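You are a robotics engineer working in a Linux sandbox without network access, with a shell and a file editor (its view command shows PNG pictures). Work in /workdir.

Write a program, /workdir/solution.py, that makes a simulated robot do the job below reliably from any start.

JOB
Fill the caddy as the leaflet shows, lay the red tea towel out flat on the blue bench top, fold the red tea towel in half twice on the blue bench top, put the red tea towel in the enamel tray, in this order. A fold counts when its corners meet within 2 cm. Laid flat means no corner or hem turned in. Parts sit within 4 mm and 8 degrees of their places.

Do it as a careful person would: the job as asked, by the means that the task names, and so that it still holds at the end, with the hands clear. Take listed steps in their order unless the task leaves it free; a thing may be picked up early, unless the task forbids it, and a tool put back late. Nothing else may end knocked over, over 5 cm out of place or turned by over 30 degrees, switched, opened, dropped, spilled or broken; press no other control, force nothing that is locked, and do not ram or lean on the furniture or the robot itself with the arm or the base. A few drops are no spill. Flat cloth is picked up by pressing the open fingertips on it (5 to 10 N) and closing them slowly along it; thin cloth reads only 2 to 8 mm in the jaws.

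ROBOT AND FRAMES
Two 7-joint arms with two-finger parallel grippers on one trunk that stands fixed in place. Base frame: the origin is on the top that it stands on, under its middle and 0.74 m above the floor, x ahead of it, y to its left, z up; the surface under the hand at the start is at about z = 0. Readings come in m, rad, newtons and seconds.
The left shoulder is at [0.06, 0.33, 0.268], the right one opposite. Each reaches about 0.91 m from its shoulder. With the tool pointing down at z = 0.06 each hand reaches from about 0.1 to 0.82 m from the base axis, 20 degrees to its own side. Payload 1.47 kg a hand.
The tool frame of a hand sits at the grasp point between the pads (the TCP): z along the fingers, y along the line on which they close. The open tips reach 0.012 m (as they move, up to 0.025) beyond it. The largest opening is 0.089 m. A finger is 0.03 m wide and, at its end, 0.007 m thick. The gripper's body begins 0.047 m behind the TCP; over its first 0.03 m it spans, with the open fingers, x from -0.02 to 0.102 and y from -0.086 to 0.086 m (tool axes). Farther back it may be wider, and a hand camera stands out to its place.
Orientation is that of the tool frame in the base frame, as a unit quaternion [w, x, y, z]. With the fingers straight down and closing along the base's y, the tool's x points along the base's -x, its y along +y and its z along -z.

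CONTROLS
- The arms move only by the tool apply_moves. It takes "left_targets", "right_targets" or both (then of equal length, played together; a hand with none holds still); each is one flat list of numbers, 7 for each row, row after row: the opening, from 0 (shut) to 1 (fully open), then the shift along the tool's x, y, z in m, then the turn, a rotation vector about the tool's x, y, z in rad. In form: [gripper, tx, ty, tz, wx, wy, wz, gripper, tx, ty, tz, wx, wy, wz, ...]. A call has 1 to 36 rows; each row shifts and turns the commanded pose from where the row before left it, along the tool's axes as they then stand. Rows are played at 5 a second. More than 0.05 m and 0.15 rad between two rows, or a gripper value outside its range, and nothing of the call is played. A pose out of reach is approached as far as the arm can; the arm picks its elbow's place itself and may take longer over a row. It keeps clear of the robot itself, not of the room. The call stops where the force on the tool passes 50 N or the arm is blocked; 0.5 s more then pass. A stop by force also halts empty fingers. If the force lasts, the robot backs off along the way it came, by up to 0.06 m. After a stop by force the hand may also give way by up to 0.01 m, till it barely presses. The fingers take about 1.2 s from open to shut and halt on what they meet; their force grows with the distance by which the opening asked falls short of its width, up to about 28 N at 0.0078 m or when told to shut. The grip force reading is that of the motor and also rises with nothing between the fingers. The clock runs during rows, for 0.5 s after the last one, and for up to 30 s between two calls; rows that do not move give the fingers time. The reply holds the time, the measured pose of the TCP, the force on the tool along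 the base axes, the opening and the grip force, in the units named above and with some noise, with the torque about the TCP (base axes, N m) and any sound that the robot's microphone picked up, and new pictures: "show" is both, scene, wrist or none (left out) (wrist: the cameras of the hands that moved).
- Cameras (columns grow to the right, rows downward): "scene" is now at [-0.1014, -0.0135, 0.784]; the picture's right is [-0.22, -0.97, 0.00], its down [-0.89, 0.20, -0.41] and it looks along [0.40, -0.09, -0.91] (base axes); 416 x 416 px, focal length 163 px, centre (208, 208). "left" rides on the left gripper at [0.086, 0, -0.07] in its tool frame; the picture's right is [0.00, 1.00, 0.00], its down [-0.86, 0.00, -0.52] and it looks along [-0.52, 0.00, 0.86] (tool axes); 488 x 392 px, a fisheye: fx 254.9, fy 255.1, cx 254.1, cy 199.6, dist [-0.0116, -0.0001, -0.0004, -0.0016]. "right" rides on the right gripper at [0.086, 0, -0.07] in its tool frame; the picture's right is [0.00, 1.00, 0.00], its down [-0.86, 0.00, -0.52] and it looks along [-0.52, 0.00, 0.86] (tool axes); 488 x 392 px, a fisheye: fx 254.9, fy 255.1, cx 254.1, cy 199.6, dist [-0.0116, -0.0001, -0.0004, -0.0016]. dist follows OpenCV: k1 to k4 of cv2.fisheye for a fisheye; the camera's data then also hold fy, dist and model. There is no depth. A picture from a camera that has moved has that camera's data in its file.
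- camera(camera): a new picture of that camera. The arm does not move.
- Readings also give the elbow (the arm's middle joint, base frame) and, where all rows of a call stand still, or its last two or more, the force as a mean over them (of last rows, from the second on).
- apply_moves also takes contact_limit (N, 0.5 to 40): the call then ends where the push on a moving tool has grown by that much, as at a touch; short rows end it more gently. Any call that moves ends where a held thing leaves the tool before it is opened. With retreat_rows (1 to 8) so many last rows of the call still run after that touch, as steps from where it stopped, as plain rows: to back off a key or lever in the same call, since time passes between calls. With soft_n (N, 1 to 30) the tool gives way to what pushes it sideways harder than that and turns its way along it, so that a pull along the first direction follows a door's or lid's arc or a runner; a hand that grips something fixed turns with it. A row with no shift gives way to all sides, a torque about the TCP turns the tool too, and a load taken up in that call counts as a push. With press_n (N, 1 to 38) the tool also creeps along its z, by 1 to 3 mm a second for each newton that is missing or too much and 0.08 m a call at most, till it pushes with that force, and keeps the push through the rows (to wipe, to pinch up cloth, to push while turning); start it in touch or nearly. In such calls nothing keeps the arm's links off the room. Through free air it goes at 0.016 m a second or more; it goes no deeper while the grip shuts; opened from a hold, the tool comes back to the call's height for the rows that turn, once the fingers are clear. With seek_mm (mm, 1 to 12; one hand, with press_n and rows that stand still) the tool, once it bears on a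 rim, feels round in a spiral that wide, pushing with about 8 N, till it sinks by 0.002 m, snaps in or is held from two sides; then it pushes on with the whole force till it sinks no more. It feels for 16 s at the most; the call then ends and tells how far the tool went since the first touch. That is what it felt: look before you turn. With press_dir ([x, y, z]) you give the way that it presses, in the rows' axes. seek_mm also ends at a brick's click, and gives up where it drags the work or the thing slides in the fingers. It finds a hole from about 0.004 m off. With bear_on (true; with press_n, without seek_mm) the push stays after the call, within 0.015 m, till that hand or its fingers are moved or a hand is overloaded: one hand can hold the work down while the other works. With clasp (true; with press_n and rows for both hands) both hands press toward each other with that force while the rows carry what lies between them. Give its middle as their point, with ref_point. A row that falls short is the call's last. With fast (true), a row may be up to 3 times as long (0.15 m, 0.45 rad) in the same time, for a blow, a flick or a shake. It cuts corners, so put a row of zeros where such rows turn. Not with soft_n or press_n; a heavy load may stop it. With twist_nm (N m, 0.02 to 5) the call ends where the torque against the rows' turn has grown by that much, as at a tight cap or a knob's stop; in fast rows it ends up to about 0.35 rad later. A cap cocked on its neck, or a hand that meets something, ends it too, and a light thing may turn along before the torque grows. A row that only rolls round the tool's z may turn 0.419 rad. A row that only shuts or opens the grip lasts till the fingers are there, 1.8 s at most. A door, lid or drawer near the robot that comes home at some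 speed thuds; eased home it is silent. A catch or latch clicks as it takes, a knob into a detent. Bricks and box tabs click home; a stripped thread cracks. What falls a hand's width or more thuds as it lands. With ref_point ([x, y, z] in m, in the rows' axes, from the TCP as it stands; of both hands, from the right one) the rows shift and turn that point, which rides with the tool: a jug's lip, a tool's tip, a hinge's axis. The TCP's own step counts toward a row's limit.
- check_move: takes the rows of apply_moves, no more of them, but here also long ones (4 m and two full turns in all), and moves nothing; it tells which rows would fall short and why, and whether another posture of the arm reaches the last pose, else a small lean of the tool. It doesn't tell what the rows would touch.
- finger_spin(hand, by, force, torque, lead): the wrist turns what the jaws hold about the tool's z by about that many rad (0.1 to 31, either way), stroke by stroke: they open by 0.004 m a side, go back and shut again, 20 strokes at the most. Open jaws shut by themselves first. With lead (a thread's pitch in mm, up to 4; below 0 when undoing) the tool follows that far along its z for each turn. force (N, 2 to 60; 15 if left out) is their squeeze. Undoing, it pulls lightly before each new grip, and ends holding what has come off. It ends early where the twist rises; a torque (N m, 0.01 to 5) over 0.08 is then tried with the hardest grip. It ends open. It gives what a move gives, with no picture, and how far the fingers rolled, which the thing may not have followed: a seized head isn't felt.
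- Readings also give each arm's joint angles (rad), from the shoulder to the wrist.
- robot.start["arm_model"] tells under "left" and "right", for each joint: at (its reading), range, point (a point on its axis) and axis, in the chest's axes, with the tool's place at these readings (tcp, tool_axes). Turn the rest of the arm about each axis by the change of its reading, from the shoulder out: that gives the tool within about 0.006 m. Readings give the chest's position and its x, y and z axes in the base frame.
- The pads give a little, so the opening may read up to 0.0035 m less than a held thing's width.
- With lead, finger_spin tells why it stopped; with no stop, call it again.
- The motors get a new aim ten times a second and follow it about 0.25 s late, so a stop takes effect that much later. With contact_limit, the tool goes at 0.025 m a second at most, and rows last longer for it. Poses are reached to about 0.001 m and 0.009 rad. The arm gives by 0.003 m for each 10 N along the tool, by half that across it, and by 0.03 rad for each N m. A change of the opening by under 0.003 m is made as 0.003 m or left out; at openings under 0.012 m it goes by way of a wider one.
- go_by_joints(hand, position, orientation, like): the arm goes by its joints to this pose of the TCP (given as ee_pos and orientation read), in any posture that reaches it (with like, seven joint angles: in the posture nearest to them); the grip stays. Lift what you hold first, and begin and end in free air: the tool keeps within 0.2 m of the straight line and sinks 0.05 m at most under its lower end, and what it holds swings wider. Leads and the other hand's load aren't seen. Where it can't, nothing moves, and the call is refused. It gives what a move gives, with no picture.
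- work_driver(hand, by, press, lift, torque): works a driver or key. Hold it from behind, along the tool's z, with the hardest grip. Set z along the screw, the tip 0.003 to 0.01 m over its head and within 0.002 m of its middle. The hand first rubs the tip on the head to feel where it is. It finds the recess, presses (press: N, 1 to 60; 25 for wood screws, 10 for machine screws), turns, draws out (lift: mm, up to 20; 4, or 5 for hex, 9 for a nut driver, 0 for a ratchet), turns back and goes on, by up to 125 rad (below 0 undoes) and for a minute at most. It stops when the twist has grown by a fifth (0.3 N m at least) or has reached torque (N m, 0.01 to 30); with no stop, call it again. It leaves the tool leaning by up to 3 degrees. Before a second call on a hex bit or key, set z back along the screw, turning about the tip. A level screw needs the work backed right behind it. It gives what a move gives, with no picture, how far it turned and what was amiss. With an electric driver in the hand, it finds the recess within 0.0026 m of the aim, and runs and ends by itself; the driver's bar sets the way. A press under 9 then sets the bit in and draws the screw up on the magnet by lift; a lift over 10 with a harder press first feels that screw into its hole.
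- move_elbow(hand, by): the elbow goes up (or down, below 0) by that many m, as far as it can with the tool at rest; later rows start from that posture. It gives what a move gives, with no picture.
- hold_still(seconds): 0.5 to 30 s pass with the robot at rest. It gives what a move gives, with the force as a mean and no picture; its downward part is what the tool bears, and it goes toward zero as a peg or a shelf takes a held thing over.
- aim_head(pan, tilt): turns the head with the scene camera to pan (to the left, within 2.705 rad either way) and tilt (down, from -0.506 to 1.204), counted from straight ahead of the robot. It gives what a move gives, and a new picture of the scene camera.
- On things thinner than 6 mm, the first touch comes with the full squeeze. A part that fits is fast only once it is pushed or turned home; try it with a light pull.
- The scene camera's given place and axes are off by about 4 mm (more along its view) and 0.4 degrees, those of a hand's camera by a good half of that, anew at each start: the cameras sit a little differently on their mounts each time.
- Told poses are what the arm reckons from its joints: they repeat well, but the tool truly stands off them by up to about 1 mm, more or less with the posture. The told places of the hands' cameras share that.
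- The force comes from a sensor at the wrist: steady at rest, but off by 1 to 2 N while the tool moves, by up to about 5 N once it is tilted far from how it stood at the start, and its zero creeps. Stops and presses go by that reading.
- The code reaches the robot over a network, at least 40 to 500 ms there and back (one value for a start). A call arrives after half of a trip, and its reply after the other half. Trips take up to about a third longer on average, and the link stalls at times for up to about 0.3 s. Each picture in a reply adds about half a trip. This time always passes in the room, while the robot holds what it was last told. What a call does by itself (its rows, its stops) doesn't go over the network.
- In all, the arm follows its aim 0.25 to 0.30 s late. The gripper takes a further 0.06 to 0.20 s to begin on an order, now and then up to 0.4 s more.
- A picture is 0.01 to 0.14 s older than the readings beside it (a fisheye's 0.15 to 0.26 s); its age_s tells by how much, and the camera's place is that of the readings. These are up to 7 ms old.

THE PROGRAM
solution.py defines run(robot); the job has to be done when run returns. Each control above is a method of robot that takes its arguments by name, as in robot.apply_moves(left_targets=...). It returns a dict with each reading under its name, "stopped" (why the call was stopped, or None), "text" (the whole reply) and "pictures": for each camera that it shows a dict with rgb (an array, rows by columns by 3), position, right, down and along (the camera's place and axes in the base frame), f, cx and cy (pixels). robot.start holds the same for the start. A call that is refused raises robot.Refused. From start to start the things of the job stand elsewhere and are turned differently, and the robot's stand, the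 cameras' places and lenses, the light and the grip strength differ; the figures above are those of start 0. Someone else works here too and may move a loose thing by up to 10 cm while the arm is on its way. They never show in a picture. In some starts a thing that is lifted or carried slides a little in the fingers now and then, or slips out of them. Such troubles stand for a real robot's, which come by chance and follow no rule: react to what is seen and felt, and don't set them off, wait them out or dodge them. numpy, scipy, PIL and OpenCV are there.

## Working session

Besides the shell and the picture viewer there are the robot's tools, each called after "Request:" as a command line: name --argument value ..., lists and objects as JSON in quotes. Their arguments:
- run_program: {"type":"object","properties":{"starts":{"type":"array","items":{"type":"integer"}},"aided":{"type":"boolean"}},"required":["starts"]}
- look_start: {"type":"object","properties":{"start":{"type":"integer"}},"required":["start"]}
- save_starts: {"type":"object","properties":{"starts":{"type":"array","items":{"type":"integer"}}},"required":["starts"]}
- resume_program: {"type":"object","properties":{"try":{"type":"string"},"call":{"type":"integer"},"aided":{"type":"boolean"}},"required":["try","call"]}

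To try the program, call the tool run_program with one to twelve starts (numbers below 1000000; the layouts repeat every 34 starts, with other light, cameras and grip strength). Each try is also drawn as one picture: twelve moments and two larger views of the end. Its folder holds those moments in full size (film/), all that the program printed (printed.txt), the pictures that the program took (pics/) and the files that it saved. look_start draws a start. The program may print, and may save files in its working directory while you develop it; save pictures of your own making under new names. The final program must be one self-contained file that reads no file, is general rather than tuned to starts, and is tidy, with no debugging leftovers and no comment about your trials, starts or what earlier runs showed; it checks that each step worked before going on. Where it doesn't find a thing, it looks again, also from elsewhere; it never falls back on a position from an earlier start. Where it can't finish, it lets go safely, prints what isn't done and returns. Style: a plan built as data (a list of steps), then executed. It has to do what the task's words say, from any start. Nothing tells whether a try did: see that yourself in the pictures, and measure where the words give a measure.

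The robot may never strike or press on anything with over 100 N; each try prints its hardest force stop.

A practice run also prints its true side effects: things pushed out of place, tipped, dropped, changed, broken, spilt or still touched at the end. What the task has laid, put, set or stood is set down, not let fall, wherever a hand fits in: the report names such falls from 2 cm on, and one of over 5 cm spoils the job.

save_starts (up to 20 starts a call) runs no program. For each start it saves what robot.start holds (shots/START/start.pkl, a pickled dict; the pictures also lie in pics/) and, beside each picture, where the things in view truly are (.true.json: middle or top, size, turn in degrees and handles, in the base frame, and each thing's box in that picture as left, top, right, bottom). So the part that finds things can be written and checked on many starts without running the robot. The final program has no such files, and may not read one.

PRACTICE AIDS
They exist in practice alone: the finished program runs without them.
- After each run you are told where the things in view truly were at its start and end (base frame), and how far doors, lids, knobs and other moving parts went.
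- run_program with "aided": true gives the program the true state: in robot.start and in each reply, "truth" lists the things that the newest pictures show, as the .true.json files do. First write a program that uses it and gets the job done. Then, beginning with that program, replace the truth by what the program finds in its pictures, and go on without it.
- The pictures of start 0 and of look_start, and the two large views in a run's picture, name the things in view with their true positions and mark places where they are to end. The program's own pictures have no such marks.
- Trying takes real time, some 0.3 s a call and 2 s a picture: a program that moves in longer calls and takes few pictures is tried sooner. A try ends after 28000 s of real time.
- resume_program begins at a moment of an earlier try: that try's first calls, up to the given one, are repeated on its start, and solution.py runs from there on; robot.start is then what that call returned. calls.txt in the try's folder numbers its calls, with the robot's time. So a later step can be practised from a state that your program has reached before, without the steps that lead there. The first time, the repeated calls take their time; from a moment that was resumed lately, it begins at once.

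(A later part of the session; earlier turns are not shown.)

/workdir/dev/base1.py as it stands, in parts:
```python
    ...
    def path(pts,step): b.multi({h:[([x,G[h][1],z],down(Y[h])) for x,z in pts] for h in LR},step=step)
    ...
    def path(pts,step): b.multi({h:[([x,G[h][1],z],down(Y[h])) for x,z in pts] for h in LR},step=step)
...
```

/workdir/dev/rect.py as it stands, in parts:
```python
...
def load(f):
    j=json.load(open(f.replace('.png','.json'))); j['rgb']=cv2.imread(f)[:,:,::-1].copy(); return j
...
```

View /tmp/cads.png

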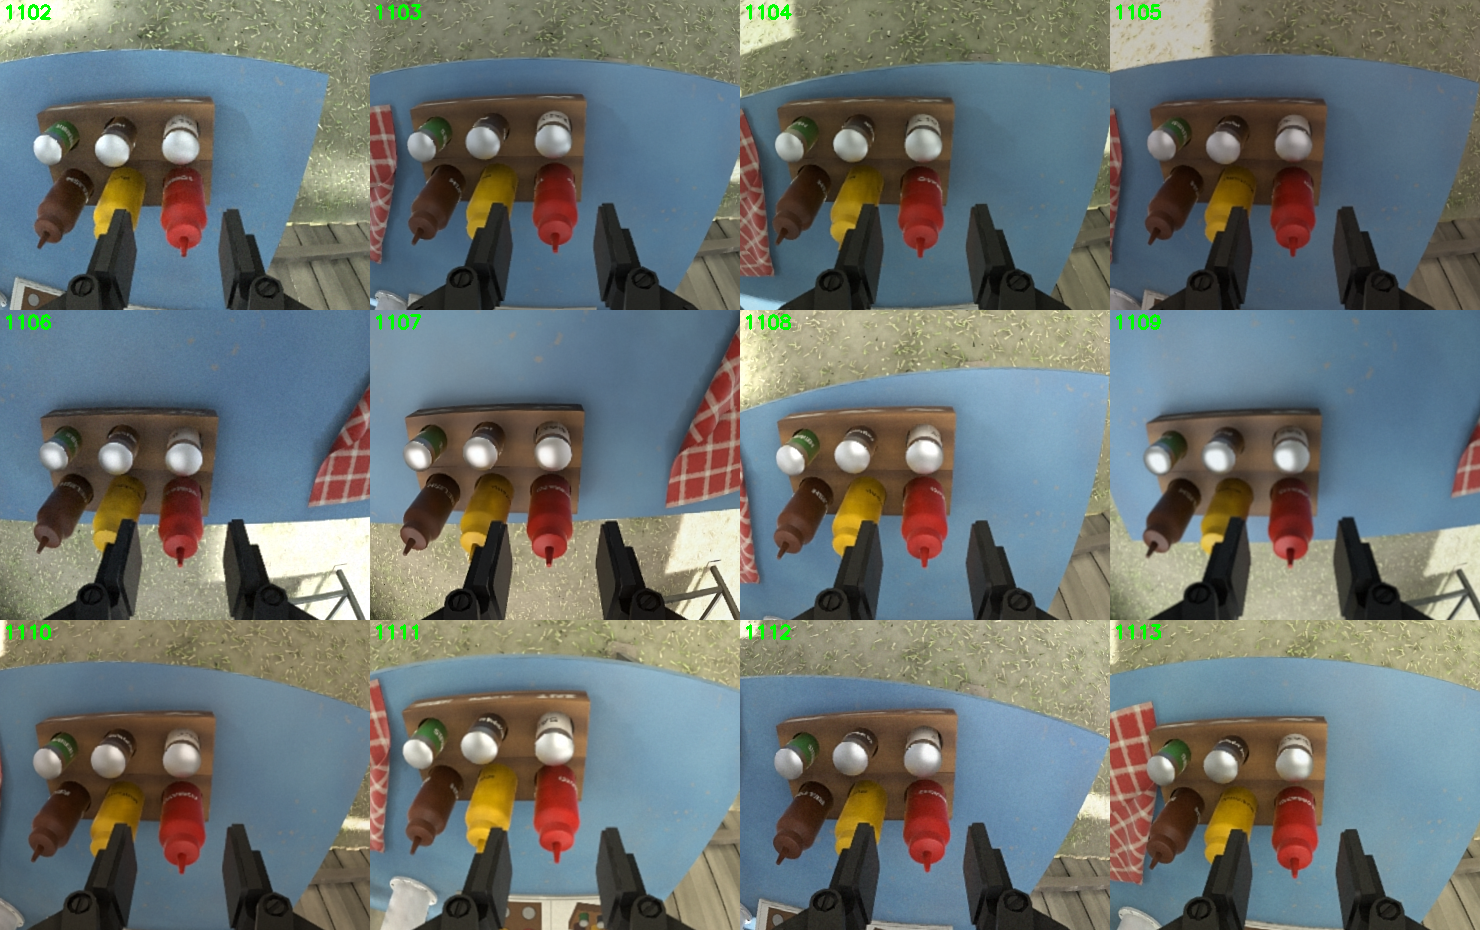

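View /tmp/ends.png

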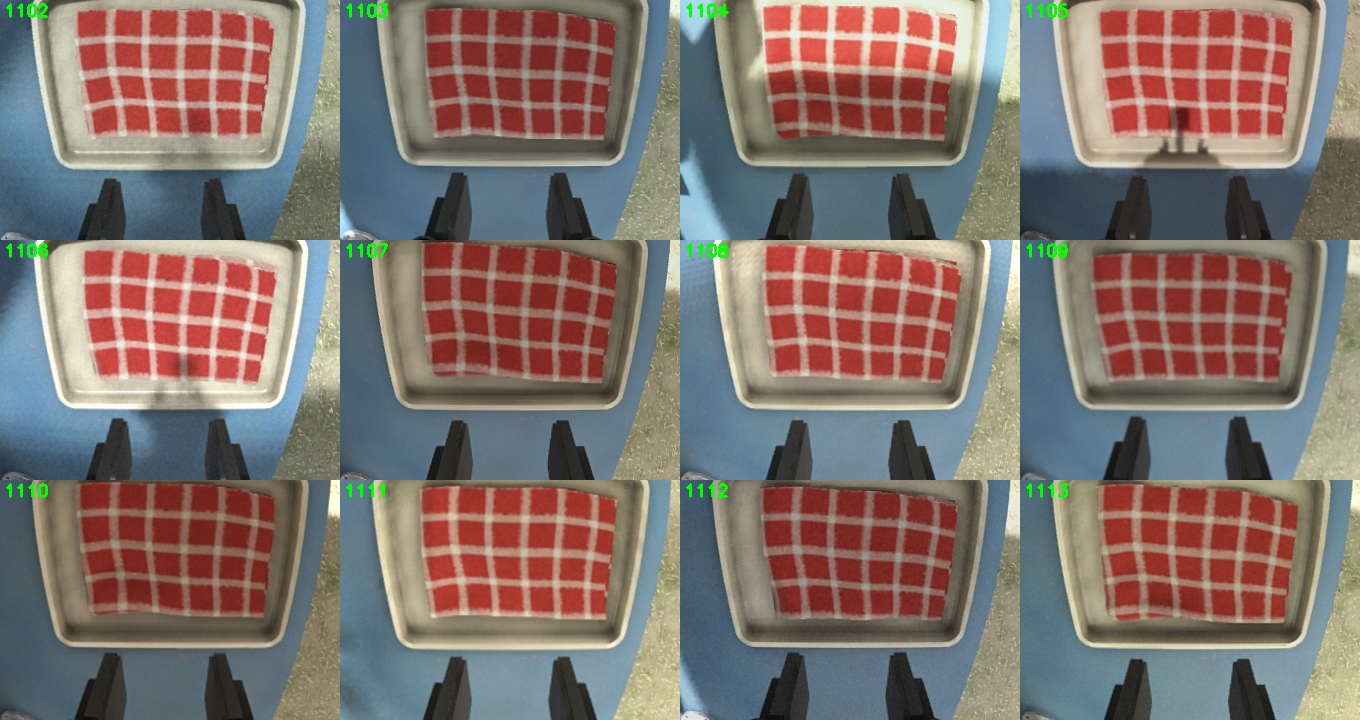

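View /workdir/runs/131_start1104/film.png

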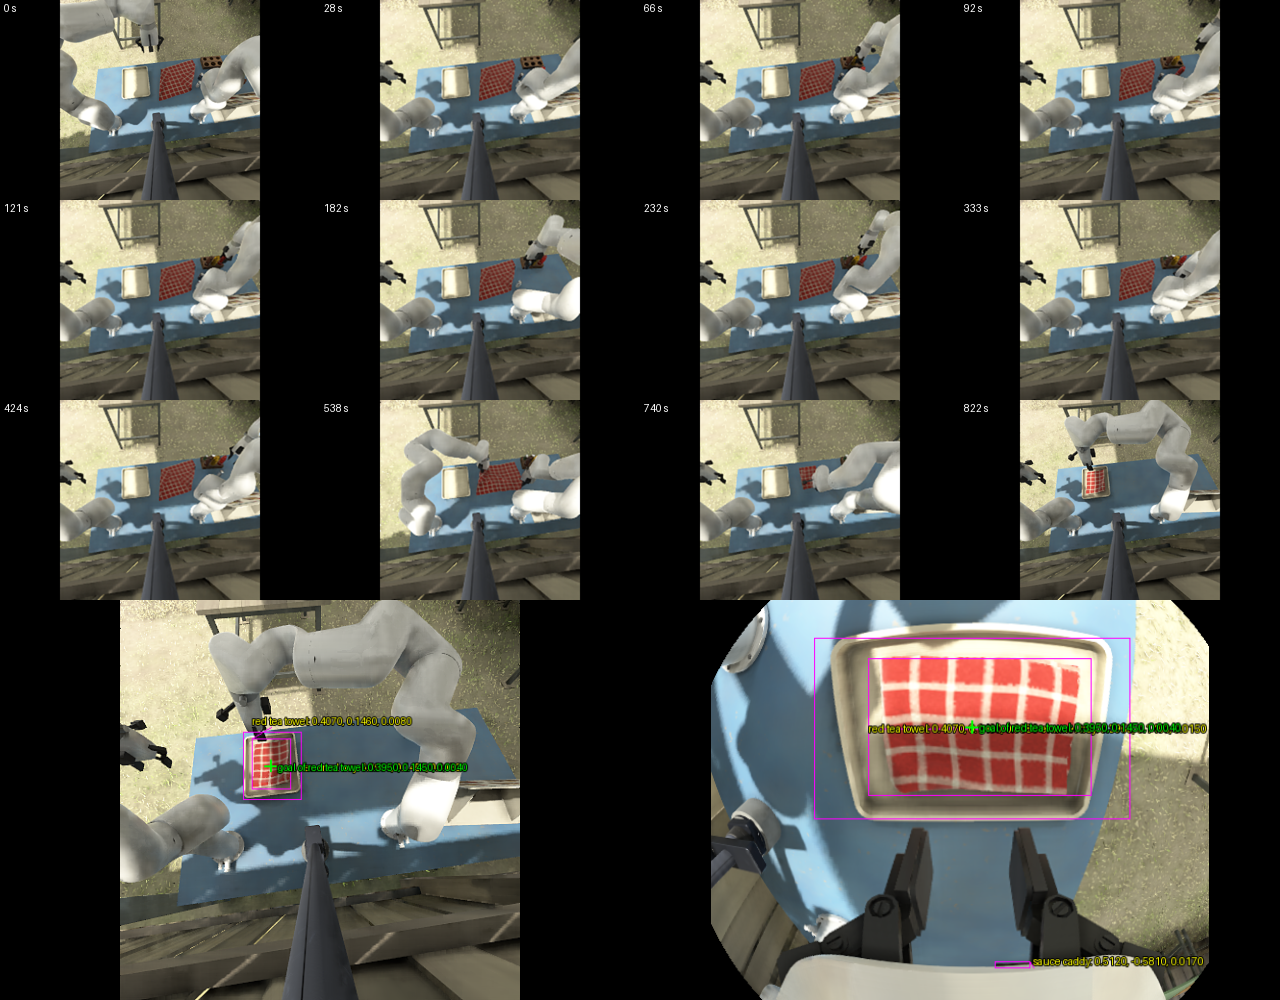

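```bash
cd /workdir; ls runs/131_start1104/pics | head -6; python3 - <<'E'
import glob,json,numpy as np,cv2,os
for d in sorted(glob.glob('runs/129_*')+glob.glob('runs/130_*')+glob.glob('runs/131_*')):
    js=sorted(glob.glob(d+'/pics/*_right.json')); n=0; high=0
    for j in js:
        if os.path.basename(j).startswith('000'): continue
        p=json.load(open(j))['position']
        if p[1]>-0.1 and p[2]>0.35: break
        n+=1; high+=p[2]>0.33
    print(d[5:],'fill pictures',n,'high',high,'low',n-high)
d='runs/131_start1104'; ims=[]
for j in sorted(glob.glob(d+'/pics/*_right.json'))[:60]:
    p=json.load(open(j))['position']
    if p[1]>-0.1 and p[2]>0.35: break
    im=cv2.resize(cv2.imread(j.replace('.json','.png')),(244,196),interpolation=cv2.INTER_AREA); cv2.putText(im,os.path.basename(j)[:3],(2,14),0,0.5,(0,255,0),2); ims.append(im)
ims=ims[13:55]
while len(ims)%7: ims.append(ims[0]*0)
cv2.imwrite('/tmp/o.png',np.vstack([np.hstack(ims[i:i+7]) for i in range(0,len(ims),7)]))
E
```

```text
000_left.json
000_left.png
000_right.json
000_right.png
000_scene.json
000_scene.png
129_start1078 fill pictures 21 high 3 low 18
129_start1079 fill pictures 21 high 3 low 18
129_start1080 fill pictures 25 high 6 low 19
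129_start1081 fill pictures 21 high 3 low 18
129_start1082 fill pictures 21 high 3 low 18
129_start1083 fill pictures 21 high 3 low 18
129_start1084 fill pictures 21 high 3 low 18
129_start1085 fill pictures 21 high 3 low 18
129_start1086 fill pictures 24 high 6 low 18
129_start1087 fill pictures 21 high 3 low 18
129_start1088 fill pictures 21 high 3 low 18
129_start1089 fill pictures 21 high 3 low 18
130_start1090 fill pictures 21 high 3 low 18
130_start1091 fill pictures 25 high 6 low 19
130_start1092 fill pictures 21 high 3 low 18
130_start1093 fill pictures 21 high 3 low 18
130_start1094 fill pictures 25 high 6 low 19
130_start1095 fill pictures 21 high 3 low 18
130_start1096 fill pictures 21 high 3 low 18
130_start1097 fill pictures 25 high 6 low 19
130_start1098 fill pictures 21 high 3 low 18
130_start1099 fill pictures 21 high 3 low 18
130_start1100 fill pictures 21 high 3 low 18
130_start1101 fill pictures 28 high 9 low 19
131_start1102 fill pictures 21 high 3 low 18
131_start1103 fill pictures 21 high 3 low 18
131_start1104 fill pictures 44 high 21 low 23
131_start1105 fill pictures 29 high 9 low 20
131_start1106 fill pictures 21 high 3 low 18
131_start1107 fill pictures 21 high 3 low 18
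131_start1108 fill pictures 24 high 6 low 18
131_start1109 fill pictures 24 high 6 low 18
131_start1110 fill pictures 32 high 12 low 20
131_start1111 fill pictures 25 high 6 low 19
131_start1112 fill pictures 21 high 3 low 18
131_start1113 fill pictures 21 high 3 low 18
```

View /tmp/o.png

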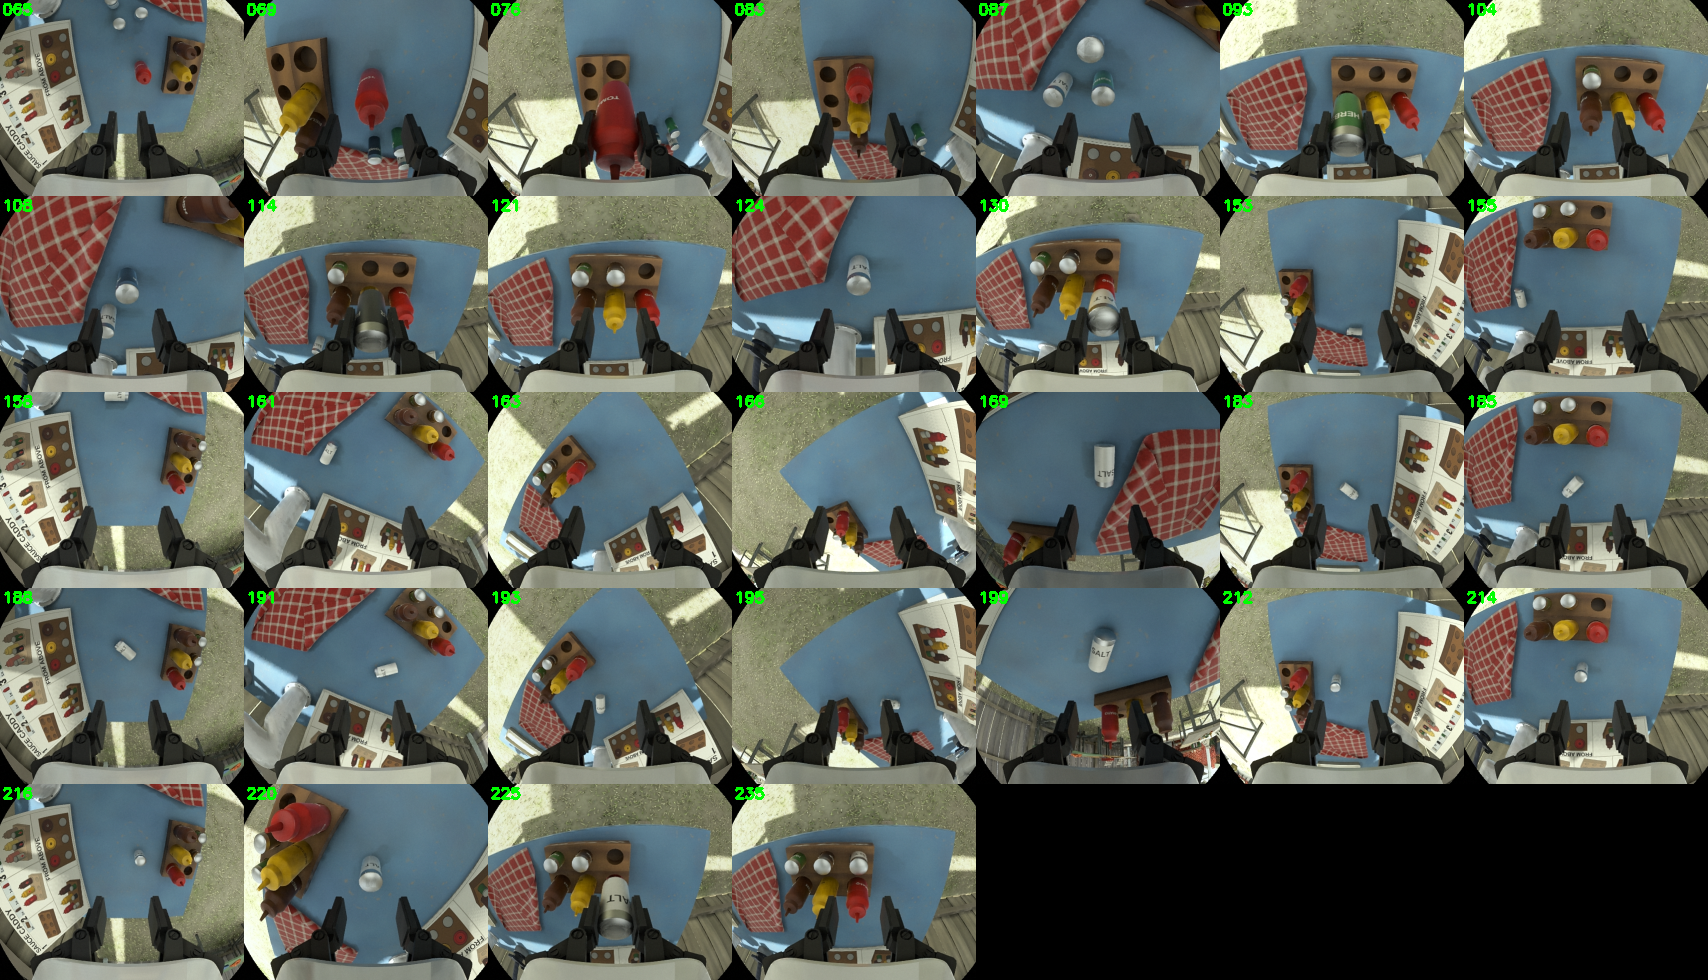

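```bash
cd /workdir; python3 - <<'E'
import glob,json,numpy as np,cv2,os
rows=[]
for d in sorted(glob.glob('runs/129_*')+glob.glob('runs/130_*')+glob.glob('runs/131_*')):
    js=[];H=[]
    for j in sorted(glob.glob(d+'/pics/*_right.json')):
        if os.path.basename(j).startswith('000'): continue
        p=json.load(open(j))['position']
        if p[1]>-0.1 and p[2]>0.35: break
        js.append(j);H.append(p[2]>0.33)
    def im(k):
        j=js[k]; a=cv2.resize(cv2.imread(j.replace('.json','.png')),(256,206),interpolation=cv2.INTER_AREA); cv2.putText(a,d[-4:]+' '+os.path.basename(j)[:3],(2,14),0,0.5,(0,255,0),2); return a
    for k in range(1,len(js)):
        if H[k] and not H[k-1]:
            if d.endswith('1104') and int(os.path.basename(js[k])[:3])>100: continue
            rows.append(np.hstack([im(k-2),im(k-1),im(k+1)]))
    print(d[-4:],''.join('H' if h else '.' for h in H)) if sum(H)>3 else 0
while len(rows)%2: rows.append(rows[0]*0)
cv2.imwrite('/tmp/o.png',np.vstack([np.hstack([rows[i],rows[i][:,:12]*0+255,rows[i+1]]) for i in range(0,len(rows),2)]))
E
```

```text
1080 HHH.HHH..................
1086 HHHHHH..................
1091 HHH.............HHH......
1094 HHH.HHH..................
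1097 HHH.......HHH............
1101 HHHHHH.......HHH............
1104 HHH.......HHH...........HHHHHH.HHHHHH.HHH...
1105 HHH....HHH.............HHH...
1108 HHHHHH..................
1109 HHHHHH..................
1110 HHH................HHHHHH.HHH...
1111 HHH....HHH...............
```

View /tmp/o.png

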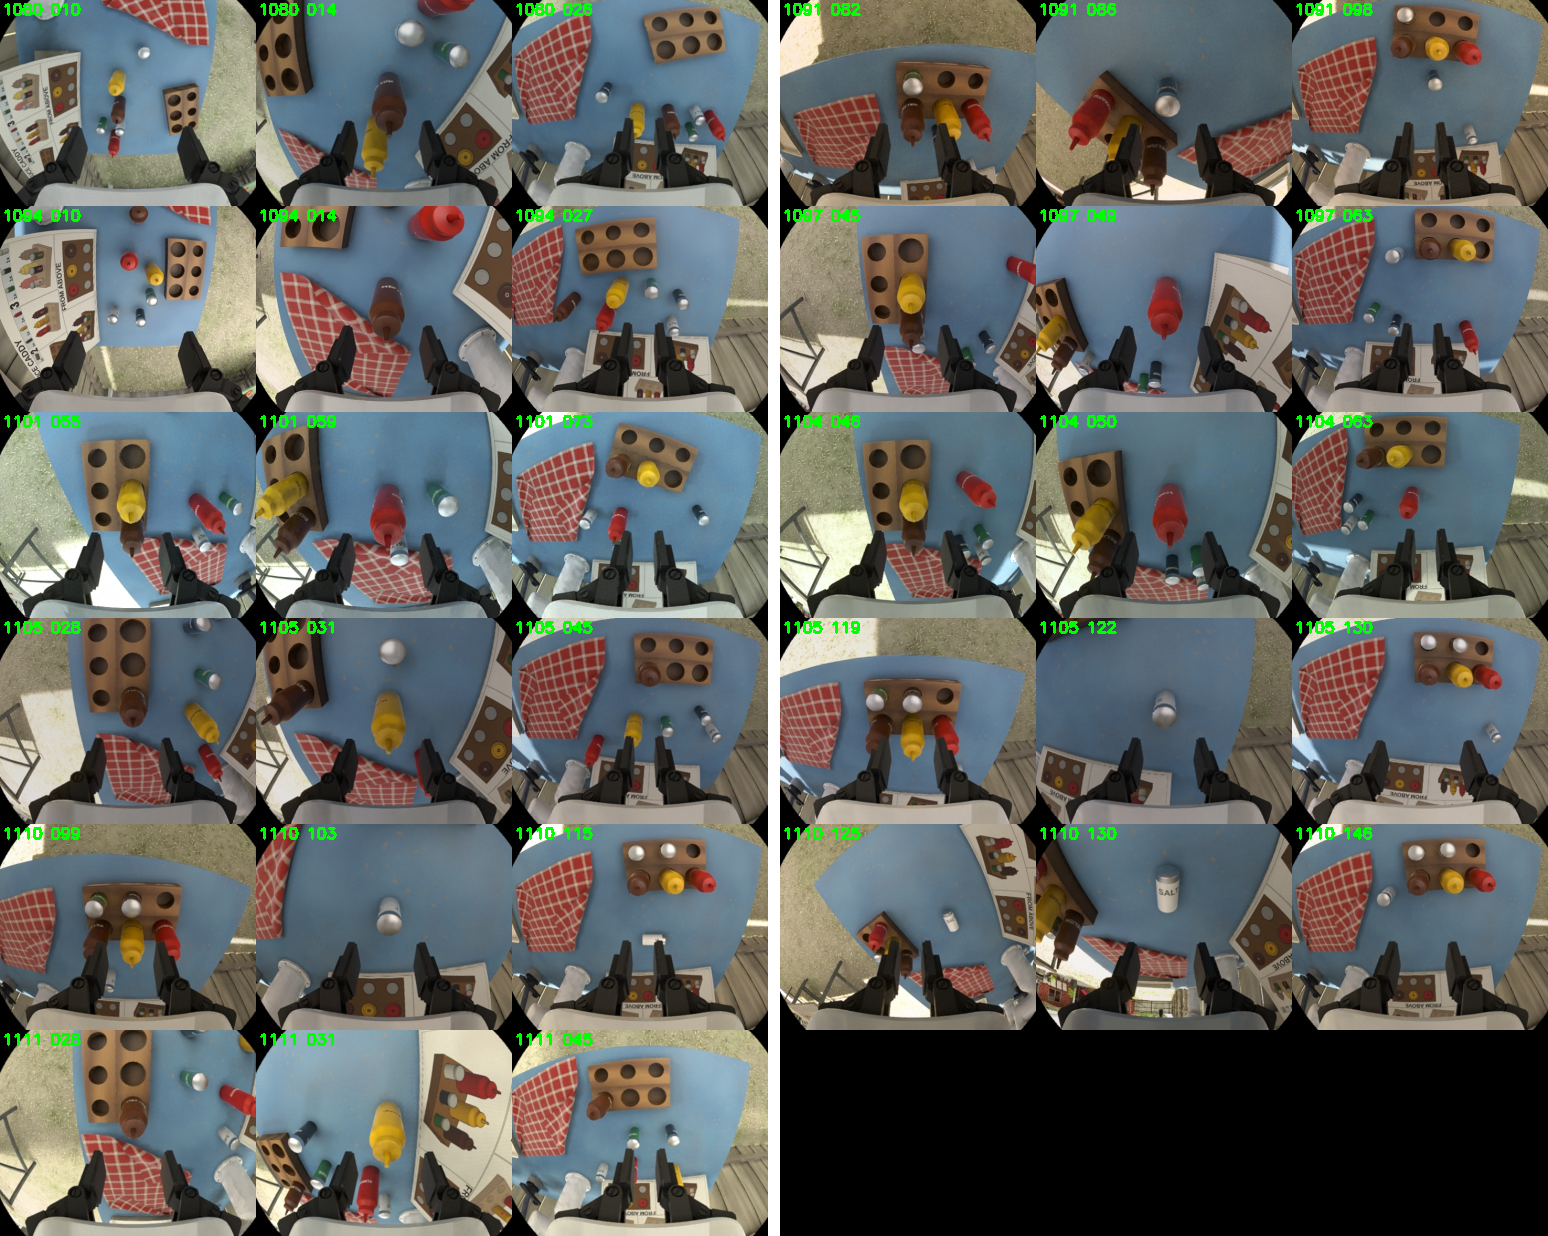

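```bash
cd /workdir; python3 - <<'E'
import glob
for s,k in [(1078,14),(1080,14),(1091,86),(1094,14),(1097,49),(1101,59),(1104,50),(1105,31),(1105,122),(1110,103),(1111,31)]:
    L=[l.split() for l in open(glob.glob('runs/1[23][901]_start%d/calls.txt'%s)[0])]
    t=[float(l[1]) for l in L]
    print(s,k,' '.join('%s%.1f'%(L[i][3][0],t[i]-t[i-1]) for i in range(k-1,k+12)))
E
cmp solution.py runs/131_start1113/solution.py && cmp solution.py runs/129_start1078/solution.py && echo same; grep -nE "open\(|pickle|truth|imwrite|imread|log\(\"|start ?[0-9]" solution.py; python3 -m pyflakes solution.py 2>&1 | head
```

```text
1078 14 a1.9 a2.5 c0.2 a1.6 a2.9 a1.3 a1.1 a1.3 c0.2 g1.9 a1.1 c0.2 a3.2
1080 14 a1.5 a1.3 a1.1 a1.3 g1.3 c0.1 g2.5 c0.2 g2.7 c0.2 g5.1 a1.7 c0.1
1091 86 a4.8 c0.2 a1.6 a2.7 a1.1 a1.1 a1.3 c0.2 g3.0 a1.9 c0.2 a4.1 a1.8
1094 14 a1.7 a1.6 a1.3 a1.6 g2.6 c0.4 g3.7 c0.4 g3.1 c0.3 g6.7 a1.3 c0.5
1097 49 g2.5 c0.1 g2.8 c0.1 g6.4 a1.1 c0.2 a3.3 a2.3 a1.8 a2.6 c0.1 a1.7
1101 59 c0.3 g6.5 a1.8 c0.3 a3.5 a1.7 a2.0 a2.8 c0.3 a2.6 a3.0 a1.5 a1.2
1104 50 g3.0 c0.4 g6.5 a1.7 c0.4 a3.7 a2.4 a2.2 a1.6 c0.4 a2.1 a3.0 a1.5
1105 31 a1.0 a1.0 g2.1 c0.2 g2.4 c0.1 g3.4 c0.0 g6.5 a1.0 c0.2 a3.2 a2.0
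1105 122 a1.0 a1.5 a1.0 a1.2 c0.1 g2.9 c0.0 g2.0 c0.1 g3.0 c0.1 a1.7 g2.3
1110 103 c0.3 a5.5 a1.7 a2.4 a4.4 a6.5 a2.1 a1.5 a1.2 a3.6 a1.6 g2.4 c0.3
1111 31 a1.1 a1.1 g2.0 c0.2 g3.2 c0.1 g2.8 c0.1 g6.1 a1.6 c0.1 a3.4 a1.4
same
python3.13: No module named pyflakes
```

```bash
cd /workdir; python3 - <<'E'
import glob,os
for s,k in [(1078,14),(1080,14),(1091,86),(1094,14),(1097,49),(1101,59),(1104,50),(1105,31),(1105,122),(1110,103),(1111,31)]:
    d=glob.glob('runs/1[23][901]_start%d'%s)[0]
    L=[l.split() for l in open(d+'/calls.txt')]; t=[float(l[1]) for l in L]
    P=sorted(int(os.path.basename(p)[:3]) for p in glob.glob(d+'/pics/*.png') if not os.path.basename(p).startswith('000'))
    n=min(range(len(P)),key=lambda i:abs(P[i]-k)); c=[i for i,l in enumerate(L) if l[3]=='camera'][n]
    print(s,P[n],' '.join('%s%.1f'%(L[i][3][0],t[i]-t[i-1]) for i in range(c,c+12)))
E
```

```text
1078 14 c0.2 a3.3 a1.5 a1.9 a2.5 c0.2 a1.6 a2.9 a1.3 a1.1 a1.3 c0.2
1080 14 c0.2 a3.2 a2.1 a1.5 a1.3 a1.1 a1.3 g1.3 c0.1 g2.5 c0.2 g2.7
1091 86 c0.2 a4.3 a1.5 a1.8 a1.3 a1.1 a1.3 g2.0 c0.2 g2.5 c0.2 g2.7
1094 14 c0.3 a3.7 a2.3 a1.7 a1.6 a1.3 a1.6 g2.6 c0.4 g3.7 c0.4 g3.1
1097 49 c0.2 a3.3 a2.0 a1.7 a1.1 a1.3 a1.1 a1.1 g1.3 c0.1 g2.5 c0.1
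1101 59 c0.4 a3.5 a2.2 a1.6 a1.3 a1.4 a1.3 a1.2 g2.4 c0.3 g3.4 c0.3
1104 50 c0.3 a3.5 a1.8 a1.7 a1.4 a1.3 a1.5 g2.3 c0.2 g3.6 c0.3 g3.0
1105 31 c0.1 a3.2 a2.0 a1.5 a1.0 a1.2 a1.0 a1.0 g2.1 c0.2 g2.4 c0.1
1105 122 c0.0 a1.4 a1.2 a1.2 g2.8 c0.1 g2.3 c0.0 g2.7 c0.1 g3.3 a1.2
1110 103 c0.2 a5.2 a1.6 a1.7 a1.7 a1.2 a1.4 g2.8 c0.2 g2.6 c0.3 g3.0
1111 31 c0.2 a3.3 a2.1 a1.5 a1.1 a1.5 a1.1 a1.1 g2.0 c0.2 g3.2 c0.1
```

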